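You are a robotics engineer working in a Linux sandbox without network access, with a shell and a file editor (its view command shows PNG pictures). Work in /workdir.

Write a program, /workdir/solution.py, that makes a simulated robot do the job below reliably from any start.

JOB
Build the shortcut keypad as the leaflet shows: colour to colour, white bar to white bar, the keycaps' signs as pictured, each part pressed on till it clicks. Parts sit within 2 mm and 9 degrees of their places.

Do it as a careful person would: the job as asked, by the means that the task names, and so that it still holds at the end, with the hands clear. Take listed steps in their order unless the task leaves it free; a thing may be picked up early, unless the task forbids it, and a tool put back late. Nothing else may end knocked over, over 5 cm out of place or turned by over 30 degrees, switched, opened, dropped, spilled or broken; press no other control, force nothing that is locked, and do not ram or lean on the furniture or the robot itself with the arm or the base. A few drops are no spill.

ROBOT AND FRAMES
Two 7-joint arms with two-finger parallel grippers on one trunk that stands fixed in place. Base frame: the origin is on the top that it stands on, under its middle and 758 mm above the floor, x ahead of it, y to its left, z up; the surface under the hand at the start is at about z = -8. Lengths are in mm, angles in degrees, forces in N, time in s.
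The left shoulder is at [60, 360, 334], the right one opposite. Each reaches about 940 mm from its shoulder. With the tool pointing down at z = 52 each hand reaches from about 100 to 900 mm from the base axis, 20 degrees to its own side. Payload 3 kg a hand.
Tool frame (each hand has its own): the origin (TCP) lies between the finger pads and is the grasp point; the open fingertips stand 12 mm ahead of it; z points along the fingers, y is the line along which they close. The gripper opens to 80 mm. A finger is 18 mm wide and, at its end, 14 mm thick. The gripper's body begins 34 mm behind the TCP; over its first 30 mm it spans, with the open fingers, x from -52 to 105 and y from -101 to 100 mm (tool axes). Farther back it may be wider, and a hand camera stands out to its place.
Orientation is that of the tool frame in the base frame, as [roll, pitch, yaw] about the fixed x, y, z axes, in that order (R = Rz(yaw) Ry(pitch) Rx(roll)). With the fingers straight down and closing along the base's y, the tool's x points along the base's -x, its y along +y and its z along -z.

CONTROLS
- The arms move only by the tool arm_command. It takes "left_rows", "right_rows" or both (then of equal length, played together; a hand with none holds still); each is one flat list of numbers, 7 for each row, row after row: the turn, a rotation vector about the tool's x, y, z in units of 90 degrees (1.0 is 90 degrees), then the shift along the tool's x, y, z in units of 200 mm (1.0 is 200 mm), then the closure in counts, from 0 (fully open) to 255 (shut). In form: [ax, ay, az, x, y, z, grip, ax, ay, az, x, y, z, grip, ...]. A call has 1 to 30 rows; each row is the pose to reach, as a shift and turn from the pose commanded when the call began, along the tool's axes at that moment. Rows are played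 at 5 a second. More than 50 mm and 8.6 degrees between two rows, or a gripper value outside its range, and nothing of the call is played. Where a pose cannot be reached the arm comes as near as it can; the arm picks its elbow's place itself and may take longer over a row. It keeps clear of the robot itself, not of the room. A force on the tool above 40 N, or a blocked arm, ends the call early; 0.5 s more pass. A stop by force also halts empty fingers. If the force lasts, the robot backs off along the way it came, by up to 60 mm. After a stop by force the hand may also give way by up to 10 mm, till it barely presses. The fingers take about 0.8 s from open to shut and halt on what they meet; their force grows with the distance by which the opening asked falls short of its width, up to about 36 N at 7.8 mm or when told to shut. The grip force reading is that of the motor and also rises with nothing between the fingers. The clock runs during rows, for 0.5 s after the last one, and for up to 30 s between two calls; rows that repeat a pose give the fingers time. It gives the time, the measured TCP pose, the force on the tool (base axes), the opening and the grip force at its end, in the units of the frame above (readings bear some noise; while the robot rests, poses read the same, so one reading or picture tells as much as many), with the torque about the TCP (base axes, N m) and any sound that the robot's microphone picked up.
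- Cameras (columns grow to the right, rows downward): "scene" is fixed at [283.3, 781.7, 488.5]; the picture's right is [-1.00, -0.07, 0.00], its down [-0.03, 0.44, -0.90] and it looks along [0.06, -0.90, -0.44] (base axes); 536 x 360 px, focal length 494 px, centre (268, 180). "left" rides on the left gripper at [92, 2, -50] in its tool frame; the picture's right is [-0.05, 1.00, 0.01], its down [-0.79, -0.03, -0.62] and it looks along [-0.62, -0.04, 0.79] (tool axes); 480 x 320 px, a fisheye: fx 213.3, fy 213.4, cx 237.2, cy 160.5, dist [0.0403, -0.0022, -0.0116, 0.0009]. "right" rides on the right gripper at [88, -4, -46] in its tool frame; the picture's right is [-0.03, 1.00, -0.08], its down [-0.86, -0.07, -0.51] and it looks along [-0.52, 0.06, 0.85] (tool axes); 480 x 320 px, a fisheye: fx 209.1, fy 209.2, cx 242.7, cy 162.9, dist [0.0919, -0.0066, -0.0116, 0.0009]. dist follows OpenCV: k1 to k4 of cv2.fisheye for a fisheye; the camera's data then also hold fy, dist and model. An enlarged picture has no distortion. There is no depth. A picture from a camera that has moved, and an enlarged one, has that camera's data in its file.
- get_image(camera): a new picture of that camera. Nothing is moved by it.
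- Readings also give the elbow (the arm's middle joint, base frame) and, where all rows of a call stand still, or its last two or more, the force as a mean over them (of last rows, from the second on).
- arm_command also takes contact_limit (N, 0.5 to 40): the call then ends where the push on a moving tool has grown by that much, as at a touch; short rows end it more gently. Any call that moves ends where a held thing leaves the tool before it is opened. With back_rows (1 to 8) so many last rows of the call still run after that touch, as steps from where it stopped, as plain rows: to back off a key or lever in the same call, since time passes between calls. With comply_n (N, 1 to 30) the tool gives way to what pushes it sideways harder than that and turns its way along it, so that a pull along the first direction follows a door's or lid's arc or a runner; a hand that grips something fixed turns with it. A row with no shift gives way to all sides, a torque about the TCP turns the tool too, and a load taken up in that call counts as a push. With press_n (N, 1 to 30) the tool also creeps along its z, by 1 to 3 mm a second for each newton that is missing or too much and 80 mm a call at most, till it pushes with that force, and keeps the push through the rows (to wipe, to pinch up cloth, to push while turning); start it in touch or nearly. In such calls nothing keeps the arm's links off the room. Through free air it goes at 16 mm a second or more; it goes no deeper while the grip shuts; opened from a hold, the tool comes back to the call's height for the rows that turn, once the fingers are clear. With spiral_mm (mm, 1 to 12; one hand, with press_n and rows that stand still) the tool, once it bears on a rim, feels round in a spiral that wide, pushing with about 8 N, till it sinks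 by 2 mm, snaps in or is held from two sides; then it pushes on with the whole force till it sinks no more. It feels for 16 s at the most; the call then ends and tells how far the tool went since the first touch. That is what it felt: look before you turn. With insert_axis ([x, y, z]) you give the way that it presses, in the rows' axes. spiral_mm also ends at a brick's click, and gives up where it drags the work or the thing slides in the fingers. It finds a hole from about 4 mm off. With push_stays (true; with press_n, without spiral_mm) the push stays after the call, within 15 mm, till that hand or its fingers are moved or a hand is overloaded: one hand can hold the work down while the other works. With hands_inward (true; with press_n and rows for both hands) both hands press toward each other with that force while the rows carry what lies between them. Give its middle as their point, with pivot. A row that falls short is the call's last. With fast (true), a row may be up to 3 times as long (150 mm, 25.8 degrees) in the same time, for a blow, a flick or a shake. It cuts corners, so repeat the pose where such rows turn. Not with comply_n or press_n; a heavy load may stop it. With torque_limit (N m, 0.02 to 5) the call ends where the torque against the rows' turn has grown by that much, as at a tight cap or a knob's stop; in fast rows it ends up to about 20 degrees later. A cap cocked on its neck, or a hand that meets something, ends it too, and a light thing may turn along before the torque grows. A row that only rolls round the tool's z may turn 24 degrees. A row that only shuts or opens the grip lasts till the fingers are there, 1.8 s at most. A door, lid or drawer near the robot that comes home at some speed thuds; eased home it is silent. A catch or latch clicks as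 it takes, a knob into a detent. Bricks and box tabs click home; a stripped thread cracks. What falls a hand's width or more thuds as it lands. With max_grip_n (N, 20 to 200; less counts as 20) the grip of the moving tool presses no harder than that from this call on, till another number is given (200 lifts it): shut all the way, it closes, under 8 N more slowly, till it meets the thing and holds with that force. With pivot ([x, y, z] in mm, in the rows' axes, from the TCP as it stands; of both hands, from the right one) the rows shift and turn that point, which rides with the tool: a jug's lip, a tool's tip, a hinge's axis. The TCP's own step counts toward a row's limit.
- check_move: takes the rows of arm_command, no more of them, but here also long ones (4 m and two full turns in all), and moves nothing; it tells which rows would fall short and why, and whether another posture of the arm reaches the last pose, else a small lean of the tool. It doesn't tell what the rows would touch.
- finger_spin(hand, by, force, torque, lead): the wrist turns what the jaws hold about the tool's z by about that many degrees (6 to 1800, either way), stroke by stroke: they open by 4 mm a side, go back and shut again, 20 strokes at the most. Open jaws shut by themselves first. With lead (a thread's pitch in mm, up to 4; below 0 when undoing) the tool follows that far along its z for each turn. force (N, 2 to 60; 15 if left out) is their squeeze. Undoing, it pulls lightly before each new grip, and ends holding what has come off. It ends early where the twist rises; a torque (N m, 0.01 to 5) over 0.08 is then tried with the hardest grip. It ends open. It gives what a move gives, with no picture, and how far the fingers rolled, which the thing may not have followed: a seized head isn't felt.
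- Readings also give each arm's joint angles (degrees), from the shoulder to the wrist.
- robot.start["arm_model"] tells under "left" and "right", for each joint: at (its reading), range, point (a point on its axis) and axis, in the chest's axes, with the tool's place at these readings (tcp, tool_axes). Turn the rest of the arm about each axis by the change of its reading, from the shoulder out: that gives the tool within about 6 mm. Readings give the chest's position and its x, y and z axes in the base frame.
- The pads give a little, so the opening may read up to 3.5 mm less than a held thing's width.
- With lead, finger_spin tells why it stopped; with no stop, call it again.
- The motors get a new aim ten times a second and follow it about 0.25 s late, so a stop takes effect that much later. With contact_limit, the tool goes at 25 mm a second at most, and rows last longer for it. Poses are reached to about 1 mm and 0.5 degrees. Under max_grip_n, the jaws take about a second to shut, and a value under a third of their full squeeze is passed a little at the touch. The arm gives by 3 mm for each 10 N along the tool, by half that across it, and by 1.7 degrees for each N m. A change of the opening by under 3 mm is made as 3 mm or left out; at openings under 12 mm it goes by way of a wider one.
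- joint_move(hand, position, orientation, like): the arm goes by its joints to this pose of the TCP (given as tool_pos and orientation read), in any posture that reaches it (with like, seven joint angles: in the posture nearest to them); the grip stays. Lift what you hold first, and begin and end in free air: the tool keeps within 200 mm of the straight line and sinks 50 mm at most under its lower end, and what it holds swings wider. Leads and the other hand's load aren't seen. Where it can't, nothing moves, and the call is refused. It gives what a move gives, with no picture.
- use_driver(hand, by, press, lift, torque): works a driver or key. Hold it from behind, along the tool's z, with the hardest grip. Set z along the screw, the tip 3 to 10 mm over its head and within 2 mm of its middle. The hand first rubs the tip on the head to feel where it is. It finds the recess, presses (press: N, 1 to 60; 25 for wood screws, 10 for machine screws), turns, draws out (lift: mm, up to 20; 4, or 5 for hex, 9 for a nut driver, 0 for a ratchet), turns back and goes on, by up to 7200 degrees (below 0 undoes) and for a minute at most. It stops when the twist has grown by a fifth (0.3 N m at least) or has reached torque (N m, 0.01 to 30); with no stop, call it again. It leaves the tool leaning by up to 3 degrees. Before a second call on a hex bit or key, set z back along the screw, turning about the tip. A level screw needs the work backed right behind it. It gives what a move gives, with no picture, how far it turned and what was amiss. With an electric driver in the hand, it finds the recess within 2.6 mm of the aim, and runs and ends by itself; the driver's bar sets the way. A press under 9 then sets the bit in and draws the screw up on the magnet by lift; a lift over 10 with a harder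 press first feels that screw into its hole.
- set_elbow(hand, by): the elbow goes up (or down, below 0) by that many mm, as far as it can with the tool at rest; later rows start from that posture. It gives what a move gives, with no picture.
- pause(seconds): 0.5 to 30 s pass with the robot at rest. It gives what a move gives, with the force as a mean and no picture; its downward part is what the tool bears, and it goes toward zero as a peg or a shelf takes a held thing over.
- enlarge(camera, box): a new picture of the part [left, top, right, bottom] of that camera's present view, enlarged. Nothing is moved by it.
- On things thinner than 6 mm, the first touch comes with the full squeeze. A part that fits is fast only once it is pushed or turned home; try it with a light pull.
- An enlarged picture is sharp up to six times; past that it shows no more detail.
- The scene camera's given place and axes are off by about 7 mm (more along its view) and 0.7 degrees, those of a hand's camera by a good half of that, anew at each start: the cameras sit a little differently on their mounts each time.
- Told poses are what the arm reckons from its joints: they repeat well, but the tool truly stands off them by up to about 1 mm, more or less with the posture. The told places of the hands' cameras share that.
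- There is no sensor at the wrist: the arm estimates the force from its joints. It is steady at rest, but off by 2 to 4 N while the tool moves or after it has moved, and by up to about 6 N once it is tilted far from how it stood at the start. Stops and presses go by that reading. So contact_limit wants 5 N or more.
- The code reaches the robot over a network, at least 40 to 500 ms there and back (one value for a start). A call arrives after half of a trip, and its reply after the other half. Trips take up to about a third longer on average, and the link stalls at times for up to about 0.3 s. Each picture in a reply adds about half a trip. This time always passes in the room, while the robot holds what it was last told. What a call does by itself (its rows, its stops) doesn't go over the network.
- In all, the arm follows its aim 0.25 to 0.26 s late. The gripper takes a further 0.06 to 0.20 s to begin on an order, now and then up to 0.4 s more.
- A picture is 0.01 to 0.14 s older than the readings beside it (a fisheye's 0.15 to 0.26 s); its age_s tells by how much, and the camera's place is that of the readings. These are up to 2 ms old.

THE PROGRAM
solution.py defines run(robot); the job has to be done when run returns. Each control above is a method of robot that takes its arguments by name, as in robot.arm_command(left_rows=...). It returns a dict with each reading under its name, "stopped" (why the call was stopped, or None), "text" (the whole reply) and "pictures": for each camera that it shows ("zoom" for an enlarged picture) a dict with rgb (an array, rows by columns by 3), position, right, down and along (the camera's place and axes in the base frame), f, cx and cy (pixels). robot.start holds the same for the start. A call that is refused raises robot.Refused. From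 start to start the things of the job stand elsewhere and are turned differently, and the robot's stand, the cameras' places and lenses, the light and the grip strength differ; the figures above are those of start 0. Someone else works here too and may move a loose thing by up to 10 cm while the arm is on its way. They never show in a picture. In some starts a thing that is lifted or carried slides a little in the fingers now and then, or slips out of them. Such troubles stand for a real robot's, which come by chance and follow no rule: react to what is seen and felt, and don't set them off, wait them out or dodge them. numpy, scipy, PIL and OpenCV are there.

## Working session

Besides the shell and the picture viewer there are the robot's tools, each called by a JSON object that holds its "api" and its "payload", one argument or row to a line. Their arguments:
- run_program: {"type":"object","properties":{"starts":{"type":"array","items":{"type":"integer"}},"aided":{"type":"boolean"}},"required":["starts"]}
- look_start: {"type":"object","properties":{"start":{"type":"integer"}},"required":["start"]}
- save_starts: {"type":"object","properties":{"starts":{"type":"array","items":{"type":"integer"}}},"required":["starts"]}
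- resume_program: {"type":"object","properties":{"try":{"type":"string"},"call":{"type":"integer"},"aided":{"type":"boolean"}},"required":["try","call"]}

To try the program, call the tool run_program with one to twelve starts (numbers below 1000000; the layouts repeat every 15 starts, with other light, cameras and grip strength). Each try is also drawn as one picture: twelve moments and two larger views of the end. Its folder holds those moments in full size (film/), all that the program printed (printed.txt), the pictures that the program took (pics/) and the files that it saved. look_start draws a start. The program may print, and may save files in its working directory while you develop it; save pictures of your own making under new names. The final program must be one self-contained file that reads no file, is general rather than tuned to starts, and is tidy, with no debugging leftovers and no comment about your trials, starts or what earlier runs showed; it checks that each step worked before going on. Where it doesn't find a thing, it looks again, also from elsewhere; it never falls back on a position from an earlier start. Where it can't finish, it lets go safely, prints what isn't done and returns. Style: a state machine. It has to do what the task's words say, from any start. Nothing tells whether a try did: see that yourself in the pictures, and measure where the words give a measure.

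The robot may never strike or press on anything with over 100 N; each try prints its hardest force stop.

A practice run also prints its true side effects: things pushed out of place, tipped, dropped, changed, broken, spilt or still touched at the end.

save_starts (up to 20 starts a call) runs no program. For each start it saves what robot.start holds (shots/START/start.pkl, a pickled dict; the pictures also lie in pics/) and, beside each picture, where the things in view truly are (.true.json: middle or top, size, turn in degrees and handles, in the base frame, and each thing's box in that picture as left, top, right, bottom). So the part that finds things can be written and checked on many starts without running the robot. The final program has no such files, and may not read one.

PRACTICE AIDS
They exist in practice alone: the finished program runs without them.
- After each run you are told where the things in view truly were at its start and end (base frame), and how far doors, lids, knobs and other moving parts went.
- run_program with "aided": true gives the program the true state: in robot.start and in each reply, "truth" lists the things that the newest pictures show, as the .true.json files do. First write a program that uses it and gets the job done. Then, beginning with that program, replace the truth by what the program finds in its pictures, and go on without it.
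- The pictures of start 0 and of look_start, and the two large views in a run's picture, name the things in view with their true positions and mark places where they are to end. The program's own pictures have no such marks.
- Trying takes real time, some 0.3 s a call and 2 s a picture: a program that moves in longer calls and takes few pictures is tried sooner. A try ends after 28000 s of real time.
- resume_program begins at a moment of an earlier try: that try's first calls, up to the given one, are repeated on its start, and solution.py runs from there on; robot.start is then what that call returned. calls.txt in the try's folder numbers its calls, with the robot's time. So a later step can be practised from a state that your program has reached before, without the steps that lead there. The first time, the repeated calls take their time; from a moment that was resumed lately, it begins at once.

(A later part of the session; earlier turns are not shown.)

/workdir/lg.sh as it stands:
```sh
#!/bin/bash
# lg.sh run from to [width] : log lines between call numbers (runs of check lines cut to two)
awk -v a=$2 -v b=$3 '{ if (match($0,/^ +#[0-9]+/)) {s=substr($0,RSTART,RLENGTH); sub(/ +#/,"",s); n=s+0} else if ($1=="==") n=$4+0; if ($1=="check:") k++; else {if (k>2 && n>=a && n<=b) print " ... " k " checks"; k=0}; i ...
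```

{"api": "run_program", "payload": {
  "starts": [156,160,19,20,22,23,24,26],
  "aided": true
}}

```text
start 156: the program ran to its end; ended at 2095 s after 1270 calls; force stops 1, the hardest at 49 N; side effects: none; picture: runs/056_start156/film.png
truly, at the start (base frame, mm): keypad case middle [278.0, 112.0, 10.0], turned -169.0 degrees; red key switch middle [207.0, -164.0, 24.0], turned 147.0 degrees; red keycap middle [289.0, -127.0, 22.0], turned 156.0 degrees; green key switch middle [238.0, -135.0, 24.0], turned -64.0 degrees; green keycap middle [264.0, -181.0, 22.0], turned 44.0 degrees; yellow key switch middle [204.0, -96.0, 24.0], turned 79.0 degrees; yellow keycap middle [312.0, -205.0, 22.0], turned 29.0 degrees; blue key switch middle [258.0, -93.0, 24.0], turned 157.0 degrees; blue keycap middle [306.0, -171.0, 22.0], turned -61.0 degrees; orange key switch middle [207.0, -223.0, 24.0], turned 145.0 degrees; orange keycap middle [263.0, -227.0, 22.0], turned 95.0 degrees; purple key switch middle [202.0, -132.0, 24.0], turned 29.0 degrees; purple keycap middle [288.0, -72.0, 22.0], turned 102.0 degrees; volume knob middle [201.0, -257.0, 24.0], turned -30.0 degrees; volume knob middle [269.0, -259.0, 24.0], turned -159.0 degrees; display middle [319.0, -252.0, 24.0], turned 104.0 degrees
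truly, at the end (base frame, mm): keypad case middle [278.0, 113.0, 10.0], turned -168.0 degrees; red keycap middle [328.0, 119.0, 25.0], turned 100.0 degrees; green key switch middle [299.0, 113.0, 16.0], turned -168.0 degrees; green keycap middle [299.0, 113.0, 25.0], turned -168.0 degrees; yellow keycap middle [269.0, 107.0, 25.0], turned -168.0 degrees; blue key switch middle [320.0, 158.0, 16.0], turned -169.0 degrees; blue keycap middle [320.0, 158.0, 25.0], turned 11.0 degrees; orange keycap middle [291.0, 152.0, 25.0], turned -169.0 degrees; purple keycap middle [262.0, 146.0, 25.0], turned 12.0 degrees; volume knob middle [235.0, 75.0, 23.0], turned -112.0 degrees; volume knob middle [224.0, 128.0, 23.0], turned -141.0 degrees; display middle [306.0, 76.0, 15.0], turned -168.0 degrees; keypad leaflet middle [520.0, -28.0, 125.0], turned -91.0 degrees; keypad parts board middle [254.0, -174.0, 8.0], turned -91.0 degrees; laptop lid middle [313.0, 381.0, 10.0], turned to -0.0 degrees (shut 0.0, open 110.0); laptop middle [313.0, 381.0, 0.0], turned -87.0 degrees
truly, parts that move: laptop lid turns from 0 (shut) to 110 (open) degrees: -0 at the start, -0 to -0 on the way, -0 at the end
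[119] Setback in grip: the way down to the yellow switch is blocked
[138] Setback in carry: dropped yellow switch
[186] Setback in set_down: something lies under the yellow switch
[208] Setback in set_down: something lies under the yellow switch
[213] Setback in set_down: something lies under the yellow switch
[287] Setback in set_down: something lies under the yellow switch
[507] Setback in carry: dropped purple switch
[646] Setback in carry: dropped blue switch
[752] Setback in carry: dropped yellow keycap
[884] Setback in carry: dropped red keycap
[980] Setback in carry: dropped purple keycap
[1159] Setback in carry: dropped knob
[1270] The keypad is built.
['calibrate', 'survey', 'push:display', 'DROP yellow switch', 'survey', 'set_down:yellow switch', 'set_down:yellow switch', 'set_down:yellow switch', 'set_down:yellow switch', 'set_down:yellow switch', 'set_down:yellow switch', 'calibrate', 'set_down:yellow switch', 'set_down:yellow switch', 'set_down:yellow switch', 'push:yellow switch', 'push:green switch', 'push:red switch', 'DROP purple switch', 'survey', 'push:purple switch', 'set_down:orange switch', 'push:orange switch', 'DROP blue switch', 'survey', 'set_down:blue switch', 'set_down:blue switch', 'push:blue switch', 'DROP yellow keycap', 'survey', 'set_down:yellow keycap', 'set_down:yellow keycap', 'DROP red keycap', 'survey', 'set_down:red keycap', 'set_down:red keycap', 'DROP purple keycap', 'survey', 'set_down:purple keycap', 'set_down:purple keycap', 'DROP knob', 'survey', 'set_down:knob', 'push:knob'] pics 259 real 2013

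start 160: the program ran to its end; ended at 1404 s after 900 calls; force stops 0; side effects: none; picture: runs/056_start160/film.png
truly, at the start (base frame, mm): keypad case middle [248.0, 107.0, 10.0], turned -1.0 degrees; red key switch middle [340.0, -54.0, 24.0], turned 53.0 degrees; red keycap middle [206.0, -82.0, 23.0], turned -54.0 degrees; green key switch middle [271.0, -91.0, 24.0], turned 126.0 degrees; green keycap middle [234.0, 5.0, 23.0], turned -122.0 degrees; yellow key switch middle [326.0, -148.0, 24.0], turned -100.0 degrees; yellow keycap middle [283.0, -57.0, 23.0], turned 98.0 degrees; blue key switch middle [203.0, -120.0, 24.0], turned -163.0 degrees; blue keycap middle [241.0, -149.0, 23.0], turned -41.0 degrees; orange key switch middle [347.0, -23.0, 24.0], turned -109.0 degrees; orange keycap middle [230.0, -51.0, 23.0], turned 88.0 degrees; purple key switch middle [296.0, 5.0, 24.0], turned -132.0 degrees; purple keycap middle [324.0, -90.0, 23.0], turned 172.0 degrees; volume knob middle [181.0, -172.0, 25.0], turned -25.0 degrees; volume knob middle [236.0, -184.0, 25.0], turned -33.0 degrees; display middle [307.0, -189.0, 24.0], turned 79.0 degrees
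truly, at the end (base frame, mm): keypad case middle [247.0, 141.0, 10.0], turned 14.0 degrees; red key switch middle [196.0, 133.0, 16.0], turned 14.0 degrees; red keycap middle [196.0, 133.0, 26.0], turned 14.0 degrees; green keycap middle [226.0, 140.0, 26.0], turned 14.0 degrees; yellow keycap middle [255.0, 147.0, 26.0], turned 14.0 degrees; blue keycap middle [206.0, 94.0, 26.0], turned 14.0 degrees; orange key switch middle [235.0, 101.0, 16.0], turned 14.0 degrees; orange keycap middle [235.0, 101.0, 26.0], turned 104.0 degrees; purple key switch middle [265.0, 108.0, 16.0], turned 14.0 degrees; purple keycap middle [265.0, 108.0, 26.0], turned 104.0 degrees; volume knob middle [303.0, 128.0, 24.0], turned -162.0 degrees; volume knob middle [289.0, 181.0, 24.0], turned 10.0 degrees; display middle [216.0, 178.0, 15.0], turned 14.0 degrees; keypad leaflet middle [541.0, 24.0, 117.0], turned -87.0 degrees; keypad parts board middle [270.0, -95.0, 8.0], turned -101.0 degrees; laptop lid middle [290.0, 419.0, 10.0], turned to -0.0 degrees (shut 0.0, open 110.0)
truly, parts that move: laptop lid turns from 0 (shut) to 110 (open) degrees: -0 at the start, -0 to -0 on the way, -0 at the end
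[378] Setback in carry: dropped yellow keycap
[487] Setback in carry: dropped green keycap
[540] Setback in grip: the fingers missed the green keycap
[729] Setback in approach: the orange keycap is not where it was
[850] Setback in approach: no way leads there
[900] The keypad is built.
['calibrate', 'survey', 'push:display', 'push:yellow switch', 'push:green switch', 'push:red switch', 'push:purple switch', 'push:orange switch', 'push:blue switch', 'DROP yellow keycap', 'survey', 'find_case', 'set_down:yellow keycap', 'set_down:yellow keycap', 'DROP green keycap', 'survey', 'calibrate', 'survey', 'find_case', 'set_down:green keycap', 'set_down:green keycap', 'set_down:green keycap', 'survey'] pics 201 real 1216

start 19: the program ran to its end; ended at 1330 s after 939 calls; force stops 0; side effects: none; picture: runs/056_start19/film.png
truly, at the start (base frame, mm): keypad case middle [246.0, 77.0, 16.0], turned -30.0 degrees; red key switch middle [337.0, -120.0, 30.0], turned 121.0 degrees; red keycap middle [229.0, -126.0, 28.0], turned -67.0 degrees; green key switch middle [242.0, -164.0, 30.0], turned -176.0 degrees; green keycap middle [241.0, -203.0, 28.0], turned -124.0 degrees; yellow key switch middle [279.0, -119.0, 30.0], turned -158.0 degrees; yellow keycap middle [322.0, -154.0, 28.0], turned 65.0 degrees; blue key switch middle [322.0, -210.0, 30.0], turned -85.0 degrees; blue keycap middle [269.0, -72.0, 28.0], turned 61.0 degrees; orange key switch middle [336.0, -86.0, 30.0], turned 22.0 degrees; orange keycap middle [273.0, -157.0, 28.0], turned -115.0 degrees; purple key switch middle [274.0, -213.0, 30.0], turned 179.0 degrees; purple keycap middle [226.0, -74.0, 28.0], turned -91.0 degrees; volume knob middle [217.0, -259.0,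 31.0], turned 32.0 degrees; volume knob middle [301.0, -244.0, 31.0], turned 48.0 degrees; display middle [346.0, -249.0, 30.0], turned 92.0 degrees
truly, at the end (base frame, mm): keypad case middle [245.0, 79.0, 16.0], turned -29.0 degrees; red key switch middle [202.0, 107.0, 22.0], turned -29.0 degrees; red keycap middle [202.0, 107.0, 31.0], turned -119.0 degrees; green keycap middle [229.0, 92.0, 31.0], turned -29.0 degrees; yellow key switch middle [255.0, 78.0, 22.0], turned -29.0 degrees; yellow keycap middle [255.0, 78.0, 31.0], turned -29.0 degrees; blue key switch middle [182.0, 72.0, 22.0], turned -29.0 degrees; blue keycap middle [182.0, 72.0, 31.0], turned -29.0 degrees; orange key switch middle [209.0, 57.0, 22.0], turned -29.0 degrees; orange keycap middle [209.0, 57.0, 31.0], turned -29.0 degrees; purple key switch middle [236.0, 42.0, 22.0], turned -29.0 degrees; purple keycap middle [236.0, 42.0, 31.0], turned -29.0 degrees; volume knob middle [277.0, 31.0, 30.0], turned 4.0 degrees; volume knob middle [362.0, -11.0, 8.0], turned -25.0 degrees; display middle [248.0, 127.0, 21.0], turned -29.0 degrees; keypad leaflet middle [524.0, -68.0, 135.0], turned -96.0 degrees
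[94] Setback in carry: dropped display
[385] Setback in carry: dropped blue switch
[499] Setback in carry: dropped green keycap
[747] Setback in carry: dropped knob
[766] Setback in approach: the knob is not where it was
[790] Setback in approach: the knob is not where it was
[803] Setback in approach: the knob is not where it was
[859] Setback in approach: the knob is not where it was
[868] GAVE UP knob
[894] Setback in carry: dropped knob
[939] The keypad is built.
['calibrate', 'survey', 'DROP display', 'survey', 'set_down:display', 'push:display', 'push:yellow switch', 'push:red switch', 'push:purple switch', 'push:orange switch', 'DROP blue switch', 'survey', 'set_down:blue switch', 'push:blue switch', 'DROP green keycap', 'survey', 'set_down:green keycap', 'set_down:green keycap', 'set_down:green keycap', 'DROP knob', 'survey', 'survey', 'survey', 'survey', 'calibrate', 'survey', 'DROP knob', 'survey'] pics 226 real 1426

start 20: the program ran to its end; ended at 1881 s after 1201 calls; force stops 0; side effects: none; picture: runs/056_start20/film.png
truly, at the start (base frame, mm): keypad case middle [258.0, 177.0, 14.0], turned -107.0 degrees; red key switch middle [238.0, -47.0, 29.0], turned 45.0 degrees; red keycap middle [341.0, -19.0, 27.0], turned 15.0 degrees; green key switch middle [244.0, -79.0, 29.0], turned 34.0 degrees; green keycap middle [310.0, -42.0, 27.0], turned -118.0 degrees; yellow key switch middle [311.0, 5.0, 29.0], turned 115.0 degrees; yellow keycap middle [350.0, -102.0, 27.0], turned -172.0 degrees; blue key switch middle [271.0, 63.0, 29.0], turned 57.0 degrees; blue keycap middle [297.0, -94.0, 27.0], turned -96.0 degrees; orange key switch middle [321.0, 42.0, 29.0], turned -139.0 degrees; orange keycap middle [347.0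, -69.0, 27.0], turned 94.0 degrees; purple key switch middle [247.0, 0.0, 29.0], turned 152.0 degrees; purple keycap middle [370.0, 26.0, 27.0], turned 126.0 degrees; volume knob middle [227.0, -144.0, 29.0], turned 171.0 degrees; volume knob middle [286.0, -136.0, 29.0], turned -16.0 degrees; display middle [318.0, -156.0, 29.0], turned 76.0 degrees
truly, at the end (base frame, mm): keypad case middle [261.0, 232.0, 14.0], turned -95.0 degrees; red key switch middle [269.0, 285.0, 20.0], turned -95.0 degrees; red keycap middle [269.0, 285.0, 30.0], turned 85.0 degrees; green key switch middle [267.0, 253.0, 20.0], turned -95.0 degrees; green keycap middle [267.0, 253.0, 30.0], turned -95.0 degrees; yellow key switch middle [264.0, 222.0, 20.0], turned -95.0 degrees; yellow keycap middle [264.0, 222.0, 30.0], turned -95.0 degrees; blue key switch middle [228.0, 288.0, 20.0], turned -94.0 degrees; blue keycap middle [228.0, 288.0, 30.0], turned -95.0 degrees; orange key switch middle [225.0, 257.0, 20.0], turned -95.0 degrees; orange keycap middle [225.0, 257.0, 30.0], turned 85.0 degrees; purple key switch middle [223.0, 225.0, 20.0], turned -95.0 degrees; purple keycap middle [223.0, 225.0, 30.0], turned -95.0 degrees; volume knob middle [229.0, 183.0, 28.0], turned 75.0 degrees; volume knob middle [286.0, 178.0, 28.0], turned 100.0 degrees; display middle [307.0, 250.0, 19.0], turned -95.0 degrees
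[146] Setback in carry: dropped yellow switch
[196] Setback in grip: the way down to the yellow switch is blocked
[500] Setback in carry: dropped blue switch
[571] Setback in align: the arm fell short of its pose
[636] Setback in carry: dropped yellow keycap
[704] Setback in carry: dropped green keycap
[863] Setback in carry: dropped purple keycap
[1001] Setback in carry: dropped blue keycap
[1098] Setback in carry: dropped knob
[1201] The keypad is built.
['calibrate', 'survey', 'push:display', 'DROP yellow switch', 'survey', 'set_down:blue switch', 'find_case', 'set_down:yellow switch', 'set_down:yellow switch', 'set_down:yellow switch', 'push:yellow switch', 'push:green switch', 'push:red switch', 'push:purple switch', 'push:orange switch', 'DROP blue switch', 'survey', 'set_down:blue switch', 'set_down:blue switch', 'set_down:blue switch', 'push:blue switch', 'DROP yellow keycap', 'survey', 'DROP green keycap', 'survey', 'find_case', 'set_down:green keycap', 'set_down:green keycap', 'DROP purple keycap', 'survey', 'set_down:purple keycap', 'set_down:purple keycap', 'DROP blue keycap', 'survey', 'DROP knob', 'survey', 'find_case', 'set_down:knob', 'set_down:knob'] pics 247 real 1784

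start 22: the program ran to its end; ended at 900 s after 702 calls; force stops 1, the hardest at 45 N; side effects: none; picture: runs/056_start22/film.png
truly, at the start (base frame, mm): keypad case middle [237.0, 97.0, 14.0], turned -164.0 degrees; red key switch middle [325.0, -141.0, 29.0], turned 19.0 degrees; red keycap middle [306.0, -51.0, 27.0], turned -160.0 degrees; green key switch middle [187.0, -86.0, 29.0], turned 179.0 degrees; green keycap middle [267.0, -27.0, 27.0], turned 56.0 degrees; yellow key switch middle [271.0, -149.0, 29.0], turned 28.0 degrees; yellow keycap middle [238.0, -58.0, 27.0], turned 161.0 degrees; blue key switch middle [219.0, -169.0, 29.0], turned 103.0 degrees; blue keycap middle [198.0, -127.0, 27.0], turned 10.0 degrees; orange key switch middle [295.0, -106.0, 29.0], turned 35.0 degrees; orange keycap middle [175.0, -25.0, 27.0], turned 11.0 degrees; purple key switch middle [230.0, -23.0, 29.0], turned 45.0 degrees; purple keycap middle [255.0, -118.0, 27.0], turned -92.0 degrees; volume knob middle [215.0, -208.0, 29.0], turned -33.0 degrees; volume knob middle [262.0, -191.0, 29.0], turned -165.0 degrees; display middle [307.0, -188.0, 28.0], turned 104.0 degrees
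truly, at the end (base frame, mm): keypad case middle [236.0, 98.0, 14.0], turned -162.0 degrees; red key switch middle [286.0, 110.0, 20.0], turned -162.0 degrees; red keycap middle [286.0, 110.0, 30.0], turned -73.0 degrees; green key switch middle [257.0, 101.0, 20.0], turned -162.0 degrees; green keycap middle [257.0, 101.0, 30.0], turned -163.0 degrees; yellow key switch middle [228.0, 91.0, 20.0], turned -162.0 degrees; yellow keycap middle [228.0, 91.0, 30.0], turned -163.0 degrees; blue key switch middle [274.0, 148.0, 20.0], turned -162.0 degrees; blue keycap middle [274.0, 148.0, 30.0], turned -162.0 degrees; orange key switch middle [245.0, 139.0, 20.0], turned -162.0 degrees; orange keycap middle [245.0, 139.0, 30.0], turned -72.0 degrees; purple key switch middle [216.0, 130.0, 20.0], turned -163.0 degrees; purple keycap middle [216.0, 130.0, 30.0], turned 17.0 degrees; volume knob middle [179.0, 108.0, 28.0], turned -16.0 degrees; volume knob middle [196.0, 55.0, 28.0], turned -147.0 degrees; display middle [269.0, 63.0, 19.0], turned -162.0 degrees
[467] Setback in carry: dropped purple keycap
[702] The keypad is built.
['calibrate', 'survey', 'push:display', 'push:yellow switch', 'push:green switch', 'push:red switch', 'push:purple switch', 'push:orange switch', 'push:blue switch', 'DROP purple keycap', 'survey', 'set_down:purple keycap', 'set_down:purple keycap'] pics 169 real 809

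start 23: the program ran to its end; ended at 864 s after 721 calls; force stops 0; side effects: none; picture: runs/056_start23/film.png
truly, at the start (base frame, mm): keypad case middle [333.0, 96.0, 8.0], turned 19.0 degrees; red key switch middle [216.0, -218.0, 23.0], turned -14.0 degrees; red keycap middle [315.0, -116.0, 21.0], turned -61.0 degrees; green key switch middle [247.0, -200.0, 23.0], turned 131.0 degrees; green keycap middle [220.0, -168.0, 21.0], turned 148.0 degrees; yellow key switch middle [278.0, -130.0, 23.0], turned -50.0 degrees; yellow keycap middle [255.0, -245.0, 21.0], turned 22.0 degrees; blue key switch middle [245.0, -49.0, 23.0], turned 166.0 degrees; blue keycap middle [318.0, -155.0, 21.0], turned -47.0 degrees; orange key switch middle [265.0, -97.0, 23.0], turned -34.0 degrees; orange keycap middle [237.0, -80.0, 21.0], turned 86.0 degrees; purple key switch middle [311.0, -76.0, 23.0], turned 21.0 degrees; purple keycap middle [224.0, -133.0, 21.0], turned -41.0 degrees; volume knob middle [356.0, -82.0, 23.0], turned -59.0 degrees; volume knob middle [329.0, -196.0, 23.0], turned -121.0 degrees; display middle [305.0, -244.0, 23.0], turned 76.0 degrees
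truly, at the end (base frame, mm): keypad case middle [333.0, 97.0, 8.0], turned 19.0 degrees; red key switch middle [283.0, 84.0, 14.0], turned 19.0 degrees; red keycap middle [283.0, 84.0, 24.0], turned -161.0 degrees; green key switch middle [312.0, 94.0, 14.0], turned 19.0 degrees; green keycap middle [312.0, 94.0, 24.0], turned 18.0 degrees; yellow key switch middle [341.0, 103.0, 14.0], turned 19.0 degrees; yellow keycap middle [341.0, 103.0, 24.0], turned -161.0 degrees; blue key switch middle [296.0, 47.0, 14.0], turned 18.0 degrees; blue keycap middle [296.0, 47.0, 24.0], turned 18.0 degrees; orange key switch middle [325.0, 56.0, 14.0], turned 19.0 degrees; orange keycap middle [325.0, 56.0, 24.0], turned 109.0 degrees; purple key switch middle [353.0, 66.0, 14.0], turned 19.0 degrees; purple keycap middle [353.0, 66.0, 24.0], turned -72.0 degrees; volume knob middle [389.0, 87.0, 22.0], turned -71.0 degrees; volume knob middle [371.0, 139.0, 22.0], turned -133.0 degrees; display middle [300.0, 130.0, 13.0], turned 18.0 degrees
[473] Setback in carry: dropped purple keycap
[563] Setback in carry: dropped blue keycap
[721] The keypad is built.
['calibrate', 'survey', 'push:display', 'push:yellow switch', 'push:green switch', 'push:red switch', 'push:purple switch', 'push:orange switch', 'push:blue switch', 'DROP purple keycap', 'survey', 'DROP blue keycap', 'survey', 'set_down:blue keycap', 'set_down:blue keycap'] pics 174 real 833

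start 24: the program ran to its end; ended at 1778 s after 1204 calls; force stops 0; side effects: none; picture: runs/056_start24/film.png
truly, at the start (base frame, mm): keypad case middle [212.0, 258.0, 7.0], turned -162.0 degrees; red key switch middle [296.0, 113.0, 22.0], turned -158.0 degrees; red keycap middle [292.0, -15.0, 20.0], turned 76.0 degrees; green key switch middle [247.0, 81.0, 22.0], turned -86.0 degrees; green keycap middle [238.0, 111.0, 20.0], turned -167.0 degrees; yellow key switch middle [235.0, -31.0, 22.0], turned -134.0 degrees; yellow keycap middle [304.0, 27.0, 20.0], turned 106.0 degrees; blue key switch middle [174.0, 13.0, 22.0], turned -176.0 degrees; blue keycap middle [249.0, -72.0, 20.0], turned 11.0 degrees; orange key switch middle [247.0, 30.0, 22.0], turned 43.0 degrees; orange keycap middle [196.0, 115.0, 20.0], turned 155.0 degrees; purple key switch middle [301.0, 63.0, 22.0], turned 82.0 degrees; purple keycap middle [181.0, -19.0, 20.0], turned 23.0 degrees; volume knob middle [190.0, -49.0, 22.0], turned -128.0 degrees; volume knob middle [186.0, 79.0, 22.0], turned -169.0 degrees; display middle [293.0, -63.0, 22.0], turned 92.0 degrees
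truly, at the end (base frame, mm): keypad case middle [217.0, 222.0, 7.0], turned -158.0 degrees; red key switch middle [268.0, 238.0, 13.0], turned -158.0 degrees; red keycap middle [268.0, 238.0, 23.0], turned 112.0 degrees; green key switch middle [239.0, 227.0, 13.0], turned -158.0 degrees; green keycap middle [258.0, 161.0, -1.0], turned -70.0 degrees; yellow key switch middle [209.0, 215.0, 13.0], turned -158.0 degrees; yellow keycap middle [224.0, 144.0, -1.0], turned -54.0 degrees; blue key switch middle [253.0, 277.0, 13.0], turned -158.0 degrees; blue keycap middle [253.0, 277.0, 23.0], turned 22.0 degrees; orange key switch middle [203.0, 133.0, -1.0], turned -108.0 degrees; orange keycap middle [200.0, 97.0, 20.0], turned 158.0 degrees; purple key switch middle [194.0, 254.0, 13.0], turned -158.0 degrees; purple keycap middle [194.0, 254.0, 23.0], turned 22.0 degrees; volume knob middle [207.0, 144.0, 13.0], turned 23.0 degrees; volume knob middle [179.0, 175.0, 21.0], turned -114.0 degrees; display middle [267.0, 142.0, -2.0], turned 7.0 degrees
he commanded pose is now the measured one
[214] GAVE UP display
[419] Setback in carry: dropped orange switch
[477] Setback in choose: there is no safe way to take the orange switch
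[502] Setback in choose: there is no safe way to take the orange switch
[537] Setback in choose: there is no safe way to take the orange switch
[554] GAVE UP orange switch
[627] Setback in carry: dropped yellow keycap
[694] Setback in approach: the yellow keycap is not where it was
[706] Setback in change_arm: stopped in row 12 (right hand): the arm was blocked (forearm on something outside); the commanded pose is now the measured one
[712] Setback in change_arm: stopped in row 12 (right hand): the arm was blocked (forearm on something outside); the commanded pose is now the measured one
[718] Setback in change_arm: stopped in row 12 (right hand): the arm was blocked (forearm on something outside); the commanded pose is now the measured one
[724] Setback in change_arm: stopped in row 11 (right hand): the arm was blocked (forearm on something outside); the commanded pose is now the measured one
[725] GAVE UP yellow keycap
[745] Setback in carry: dropped green keycap
[811] Setback in approach: the green keycap is not where it was
[826] Setback in grip: the way down to the green keycap is blocked
[839] Setback in grip: the way down to the green keycap is blocked
[851] Setback in grip: the way down to the green keycap is blocked
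[863] Setback in grip: the way down to the green keycap is blocked
[863] GAVE UP green keycap
[1013] Setback in carry: dropped knob
[1108] Setback in calibrate: the case was seen from too few sides
[1144] Setback in calibrate: the case was seen from too few sides
[1190] Setback in calibrate: the case was seen from too few sides
[1200] GAVE UP knob
[1204] The keypad is built.
['calibrate', 'find_case', 'calibrate', 'find_case', 'survey', 'DROP display', 'survey', 'find_case', 'find_case', 'find_case', 'push:yellow switch', 'push:green switch', 'push:red switch', 'push:purple switch', 'DROP orange switch', 'survey', 'find_case', 'find_case', 'find_case', 'find_case', 'survey', 'survey', 'push:blue switch', 'DROP yellow keycap', 'find_case', 'survey', 'find_case', 'find_case', 'find_case', 'survey', 'DROP green keycap', 'find_case', 'find_case', 'find_case', 'find_case', 'survey', 'survey', 'DROP knob', 'find_case', 'find_case', 'find_case', 'find_case', 'survey', 'calibrate', 'find_case', 'calibrate', 'find_case', 'calibrate', 'find_case'] pics 254 real 1781

start 26: the program ran to its end; ended at 1394 s after 971 calls; force stops 0; side effects: none; picture: runs/056_start26/film.png
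truly, at the start (base frame, mm): keypad case middle [277.0, 193.0, 7.0], turned 136.0 degrees; red key switch middle [240.0, 36.0, 21.0], turned 97.0 degrees; red keycap middle [303.0, -61.0, 19.0], turned 131.0 degrees; green key switch middle [285.0, 6.0, 21.0], turned 76.0 degrees; green keycap middle [320.0, 21.0, 19.0], turned 177.0 degrees; yellow key switch middle [271.0, -73.0, 21.0], turned 164.0 degrees; yellow keycap middle [339.0, 59.0, 19.0], turned -133.0 degrees; blue key switch middle [367.0, -7.0, 21.0], turned -113.0 degrees; blue keycap middle [249.0, -12.0, 19.0], turned 107.0 degrees; orange key switch middle [269.0, -38.0, 21.0], turned -171.0 degrees; orange keycap middle [311.0, -23.0, 19.0], turned -81.0 degrees; purple key switch middle [269.0, 50.0, 21.0], turned -107.0 degrees; purple keycap middle [354.0, -52.0, 19.0], turned 173.0 degrees; volume knob middle [286.0, -119.0, 21.0], turned 135.0 degrees; volume knob middle [323.0, -98.0, 21.0], turned -3.0 degrees; display middle [363.0, -101.0, 21.0], turned 109.0 degrees
truly, at the end (base frame, mm): keypad case middle [280.0, 227.0, 7.0], turned 123.0 degrees; red key switch middle [304.0, 183.0, 13.0], turned 123.0 degrees; red keycap middle [304.0, 183.0, 22.0], turned -57.0 degrees; green key switch middle [288.0, 208.0, 13.0], turned 123.0 degrees; green keycap middle [288.0, 208.0, 22.0], turned 123.0 degrees; yellow key switch middle [272.0, 233.0, 13.0], turned 123.0 degrees; yellow keycap middle [272.0, 233.0, 22.0], turned -59.0 degrees; blue key switch middle [337.0, 204.0, 13.0], turned 123.0 degrees; blue keycap middle [337.0, 204.0, 22.0], turned -57.0 degrees; orange key switch middle [320.0, 229.0, 13.0], turned 123.0 degrees; orange keycap middle [320.0, 229.0, 22.0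], turned 123.0 degrees; purple key switch middle [304.0, 254.0, 13.0], turned 123.0 degrees; purple keycap middle [304.0, 254.0, 22.0], turned -147.0 degrees; volume knob middle [230.0, 253.0, 20.0], turned 167.0 degrees; volume knob middle [275.0, 282.0, 20.0], turned 26.0 degrees; display middle [256.0, 188.0, 12.0], turned 123.0 degrees
[182] Setback in carry: dropped green switch
[351] Setback in carry: dropped purple switch
[374] Setback in grip: the way down to the purple switch is blocked
[385] Setback in grip: the way down to the purple switch is blocked
[648] Setback in carry: dropped red keycap
[714] Setback in carry: dropped purple keycap
[735] Setback in grip: the way down to the purple keycap is blocked
[971] The keypad is built.
['calibrate', 'survey', 'push:display', 'push:yellow switch', 'DROP green switch', 'survey', 'find_case', 'set_down:green switch', 'push:green switch', 'set_down:red switch', 'push:red switch', 'DROP purple switch', 'survey', 'set_down:purple switch', 'set_down:purple switch', 'push:purple switch', 'push:orange switch', 'set_down:blue switch', 'push:blue switch', 'DROP red keycap', 'survey', 'find_case', 'DROP purple keycap', 'survey', 'set_down:purple keycap', 'set_down:purple keycap', 'push:orange keycap'] pics 213 real 1474
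```

```bash
cd /workdir && ./lg.sh 056_start24 120 215 200 | grep -v "PART\|settle" | sed -E 's/ d \[[^]]*\]\[[^]]*\]//' | cut -c1-175 | head -120
```

```text
 #120 joint_move [ 55 -10 1 136 34 58 72] [73.9, -338.1, 660.0] 
 find_loose v26 display q=0.10 [180.87 -15.26 15.08][ -0. -0. -110.7] hue 0.20 tilt 0 under 3.7
 TRUTH tilt 0 err [-125.1 58.7 0.2]
 find_loose v27 display q=0.24 [266.1 -93.85 15.08][ 0. 0. -75.6] hue 0.00 tilt 0 under 3.7
 TRUTH tilt 0 err [-39.9 -19.9 0.2]
 find_loose v28 display q=0.20 [194.64 67.97 15.08][ -0. -0. -114.4] hue 0.00 tilt 0 under 3.7
 TRUTH tilt 0 err [-111.4 142. 0.2]
 find_loose v29 display q=0.26 [312.68 49.33 15.08][ 0. 0. 175.3] hue 0.00 tilt 0 under 3.7
 TRUTH tilt 0 err [ 6.7 123.3 0.2]
 find_loose v30 display q=0.87 [305.23 -74.17 15.08][ 0. 0. 95.2] hue 0.00 tilt 0 under 3.7
 TRUTH tilt 0 err [-0.8 -0.2 0.2]
 find_loose v31 display q=0.24 [197.94 -44.09 15.08][ 0. 0. -67.5] hue 0.00 tilt 0 under 3.7
 TRUTH tilt 0 err [-108.1 29.9 0.2]
 find_loose v32 display q=0.25 [217.81 135.04 15.08][0. 0. 6.] hue 0.00 tilt 0 under 3.7
 TRUTH tilt 0 err [-88.2 209. 0.2]
 find_loose v33 display q=0.32 [164.34 141.86 15.08][ 0. 0. 111.] hue 0.00 tilt 0 under 3.7
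 TRUTH tilt 0 err [-141.7 215.9 0.2]
 find_loose v27 yellow switch q=0.81 [246.1 -46.37 15.08][ -0. -0. -130.8] hue 0.03 tilt 0 under 3.7
 TRUTH tilt 0 err [-0.9 -0.4 0.7]
 find_loose v34 yellow switch q=0.36 [310.24 15.96 15.08][ -0. -0. -160.7] hue 0.00 tilt 0 under 3.7
 TRUTH tilt 0 err [63.2 62. 0.7]
 find_loose v26 yellow switch q=0.00 [182.48 3.38 15.08][0. 0. 0.] hue 0.46 tilt 0 under 3.7
 TRUTH tilt 0 err [-64.5 49.4 0.7]
 find_loose v28 yellow switch q=0.16 [200.76 97.8 15.08][ -0. -0. -112.2] hue 0.25 tilt 0 under 3.7
 TRUTH tilt 0 err [-46.2 143.8 0.7]
 find_loose v26 green switch q=0.89 [251.66 66.41 15.08][ 0. 0. -83.2] hue 0.00 tilt 0 under 3.7
 TRUTH tilt 0 err [-0.3 -0.6 0.7]
 find_loose v28 green switch q=0.25 [240.49 96.79 15.08][ 0. 0. 12.5] hue 0.00 tilt 0 under 3.7
 TRUTH tilt 0 err [-11.5 29.8 0.7]
 find_loose v26 green switch q=0.31 [182.93 -5.32 15.08][ -0. -0. -172.8] hue 0.42 tilt 0 under 3.7
 TRUTH tilt 0 err [-69.1 -72.3 0.7]
 find_loose v32 green switch q=0.00 [192.48 129.38 15.08][0. 0. 0.] hue 0.49 tilt 0 under 3.7
 TRUTH tilt 0 err [-59.5 62.4 0.7]
 find_loose v32 red switch q=0.88 [297.75 100.9 15.08][ -0. -0. -154.5] hue 0.00 tilt 0 under 3.7
 TRUTH tilt 0 err [-1.3 -1.1 0.7]
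 find_loose v27 red switch q=0.15 [300.49 -25.91 15.08][ 0. 0. -11.4] hue 0.04 tilt 0 under 3.7
 TRUTH tilt 0 err [ 1.5 -127.9 0.7]
 find_loose v26 red switch q=0.00 [182.48 3.38 15.08][0. 0. 0.] hue 0.42 tilt 0 under 3.7
 TRUTH tilt 0 err [-116.5 -98.6 0.7]
 find_loose v32 red switch q=0.00 [192.48 129.38 15.08][0. 0. 0.] hue 0.24 tilt 0 under 3.7
 TRUTH tilt 0 err [-106.5 27.4 0.7]
 find_loose v29 purple switch q=0.83 [305.45 51.73 15.08][ 0. 0. 85.5] hue 0.00 tilt 0 under 3.7
 TRUTH tilt 0 err [-0.6 -0.3 0.7]
 find_loose v27 purple switch q=0.22 [192.22 -36.18 15.08][ 0. 0. 25.7] hue 0.01 tilt 0 under 3.7
 TRUTH tilt 0 err [-113.8 -88.2 0.7]
 find_loose v26 purple switch q=0.57 [182.91 -5.32 15.08][ -0. -0. -172.8] hue 0.28 tilt 0 under 3.7
 TRUTH tilt 0 err [-123.1 -57.3 0.7]
 find_loose v32 purple switch q=0.00 [192.48 129.38 15.08][0. 0. 0.] hue 0.49 tilt 0 under 3.7
 TRUTH tilt 0 err [-113.5 77.4 0.7]
 find_loose v26 orange switch q=0.81 [254.34 16.01 15.08][ 0. 0. 45.9] hue 0.03 tilt 0 under 3.7
 TRUTH tilt 0 err [-0.7 -1. 0.7]
 find_loose v28 orange switch q=0.42 [200.75 97.81 15.08][ -0. -0. -112.2] hue 0.01 tilt 0 under 3.7
 TRUTH tilt 0 err [-54.3 80.8 0.7]
 find_loose v26 orange switch q=0.51 [200.74 97.78 15.08][ -0. -0. -112.7] hue 0.01 tilt 0 under 3.7
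 TRUTH tilt 0 err [-54.3 80.8 0.7]
 find_loose v30 orange switch q=0.06 [300.55 -25.75 15.08][ 0. 0. -9.7] hue 0.15 tilt 0 under 3.7
 TRUTH tilt 0 err [ 45.5 -42.7 0.7]
 find_loose v35 blue switch q=0.82 [182.9 -5.33 15.08][ -0. -0. -172.7] hue 0.00 tilt 0 under 3.7
 TRUTH tilt 0 err [-1.1 -0.3 0.7]
 find_loose v27 blue switch q=0.20 [261.42 -86.12 15.08][ 0. 0. 14.] hue 0.01 tilt 0 under 3.7
 TRUTH tilt 0 err [ 77.4 -81.1 0.7]
 find_loose v32 blue switch q=0.00 [192.48 129.38 15.08][0. 0. 0.] hue 0.49 tilt 0 under 3.7
 TRUTH tilt 0 err [ 8.5 134.4 0.7]
 find_loose v33 blue switch q=0.00 [164.48 125.38 15.08][0. 0. 0.] hue 0.39 tilt 0 under 3.7
 TRUTH tilt 0 err [-19.5 130.4 0.7]
 find_loose v27 yellow keycap q=0.32 [247.89 -48.34 15.09][ 0. 0. -40.2] hue 0.05 tilt 0 under 3.7
 TRUTH tilt 0 err [-63.1 -65.3 0.4]
 find_loose v34 yellow keycap q=0.96 [310.64 15.84 15.09][ 0. 0. -71.1] hue 0.00 tilt 0 under 3.7
 TRUTH tilt 0 err [-0.4 -1.2 0.4]
 find_loose v28 yellow keycap q=0.30 [200.01 98.78 15.09][ 0. 0. 67.7] hue 0.23 tilt 0 under 3.7
 TRUTH tilt 0 err [-111. 81.8 0.4]
 find_loose v28 yellow keycap q=0.23 [245.77 80. 15.09][ 0. 0. 16.6] hue 0.00 tilt 0 under 3.7
 TRUTH tilt 0 err [-65.2 63. 0.4]
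 find_loose v26 green keycap q=0.34 [251.8 66.22 15.09][0. 0. 6.6] hue 0.03 tilt 0 under 3.7
 TRUTH tilt 0 err [ 10.8 -30.8 0.4]
 find_loose v28 green keycap q=0.99 [240.89 96.16 15.09][ -0. -0. -163.6] hue 0.00 tilt 0 under 3.7
 TRUTH tilt 0 err [-0.1 -0.8 0.4]
 find_loose v32 red keycap q=0.55 [298.34 100.9 15.09][ 0. 0. 26.6] hue 0.01 tilt 0 under 3.7
 TRUTH tilt 0 err [ -3.7 126.9 0.4]
 find_loose v27 red keycap q=0.82 [301.29 -26.92 15.09][ 0. 0. -10.2] hue 0.05 tilt 0 under 3.7
 TRUTH tilt 0 err [-0.7 -0.9 0.4]
 find_loose v27 red keycap q=0.10 [200.52 -28.19 15.09][0. 0. 0.4] hue 0.00 tilt 0 under 3.7
 TRUTH tilt 0 err [-101.5 -2.2 0.4]
 find_loose v36 red keycap q=0.44 [257.82 218.33 15.09][ 0. 0. 22.7] hue 0.00 tilt 0 under 3.7
 TRUTH tilt 0 err [-44.2 244.3 0.4]
 find_loose v29 purple keycap q=0.49 [305.76 51.22 15.09][ 0. 0. -4.7] hue 0.04 tilt 0 under 3.7
 TRUTH tilt 0 err [113.8 87.2 0.4]
 find_loose v27 purple keycap q=0.86 [191.45 -36.74 15.09][ 0. 0. 25.8] hue 0.02 tilt 0 under 3.7
 TRUTH tilt 0 err [-0.6 -0.7 0.4]
 find_loose v37 purple keycap q=0.16 [196.53 238.06 15.09][ 0. 0. 22.5] hue 0.16 tilt 0 under 3.7
 TRUTH tilt 0 err [ 4.5 274.1 0.4]
 find_loose v38 purple keycap q=0.39 [188.91 234.97 15.09][ 0. 0. 22.6] hue 0.02 tilt 0 under 3.7
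 TRUTH tilt 0 err [ -3.1 271. 0.4]
 find_loose v26 orange keycap q=0.36 [254.4 15.9 15.09][ 0. 0. -44.1] hue 0.01 tilt 0 under 3.7
 TRUTH tilt 0 err [ 54.4 -82.1 0.4]
 find_loose v28 orange keycap q=0.92 [199.31 97.07 15.09][ 0. 0. -22.5] hue 0.00 tilt 0 under 3.7
 TRUTH tilt 0 err [-0.7 -0.9 0.4]
 find_loose v26 orange keycap q=0.92 [199.17 97.12 15.09][ 0. 0. -22.8] hue 0.00 tilt 0 under 3.7
 TRUTH tilt 0 err [-0.8 -0.9 0.4]
 find_loose v30 orange keycap q=0.38 [301.21 -26.95 15.09][ 0. 0. -10.4] hue 0.15 tilt 0 under 3.7
 TRUTH tilt 0 err [ 101.2 -124.9 0.4]
 find_loose v35 blue keycap q=0.28 [182.79 -7.55 15.09][ 0. 0. -82.8] hue 0.04 tilt 0 under 3.7
 TRUTH tilt 0 err [-80.2 77.4 0.4]
 find_loose v27 blue keycap q=0.93 [261.82 -86.05 15.09][ 0. 0. 14.2] hue 0.01 tilt 0 under 3.7
 TRUTH tilt 0 err [-1.2 -1.1 0.4]
 find_loose v37 blue keycap q=0.24 [245.62 252.5 15.09][ 0. 0. 63.1] hue 0.00 tilt 0 under 3.7
 TRUTH tilt 0 err [-17.4 337.5 0.4]
 find_loose v39 blue keycap q=0.42 [245.59 258.6 15.09][ 0. 0. 22.8] hue 0.00 tilt 0 under 3.7
 TRUTH tilt 0 err [-17.4 343.6 0.4]
 find_loose v26 knob q=0.59 [191.56 61.56 15.08][0. 0. 0.] hue 0.00 tilt 0 under 3.7
 TRUTH tilt 0 err [-0.4 -0.4 1. ]
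 find_loose v27 knob q=0.70 [202. -66.21 15.08][0. 0. 0.] hue 0.00 tilt 0 under 3.7
 TRUTH tilt 0 err [-1. -0.2 1. ]
 find_loose v26 knob q=0.35 [189.95 6.42 15.08][0. 0. 0.] hue 0.00 tilt 0 under 3.7
 TRUTH tilt 0 err [ -2.1 -55.6 1. ]
 find_loose v30 knob q=0.41 [304.12 -58.39 15.08][0. 0. 0.] hue 0.00 tilt 0 under 3.7
 TRUTH tilt 0 err [101.1 7.6 1. ]
 find_loose v40 knob q=0.39 [306.33 -84.43 15.08][0. 0. 0.] hue 0.00 tilt 0 under 3.7
 TRUTH tilt 0 err [103.3 -18.4 1. ]
 find_loose v29 knob q=0.27 [304.11 53.45 15.08][0. 0. 0.] hue 0.00 tilt 0 under 3.7
```

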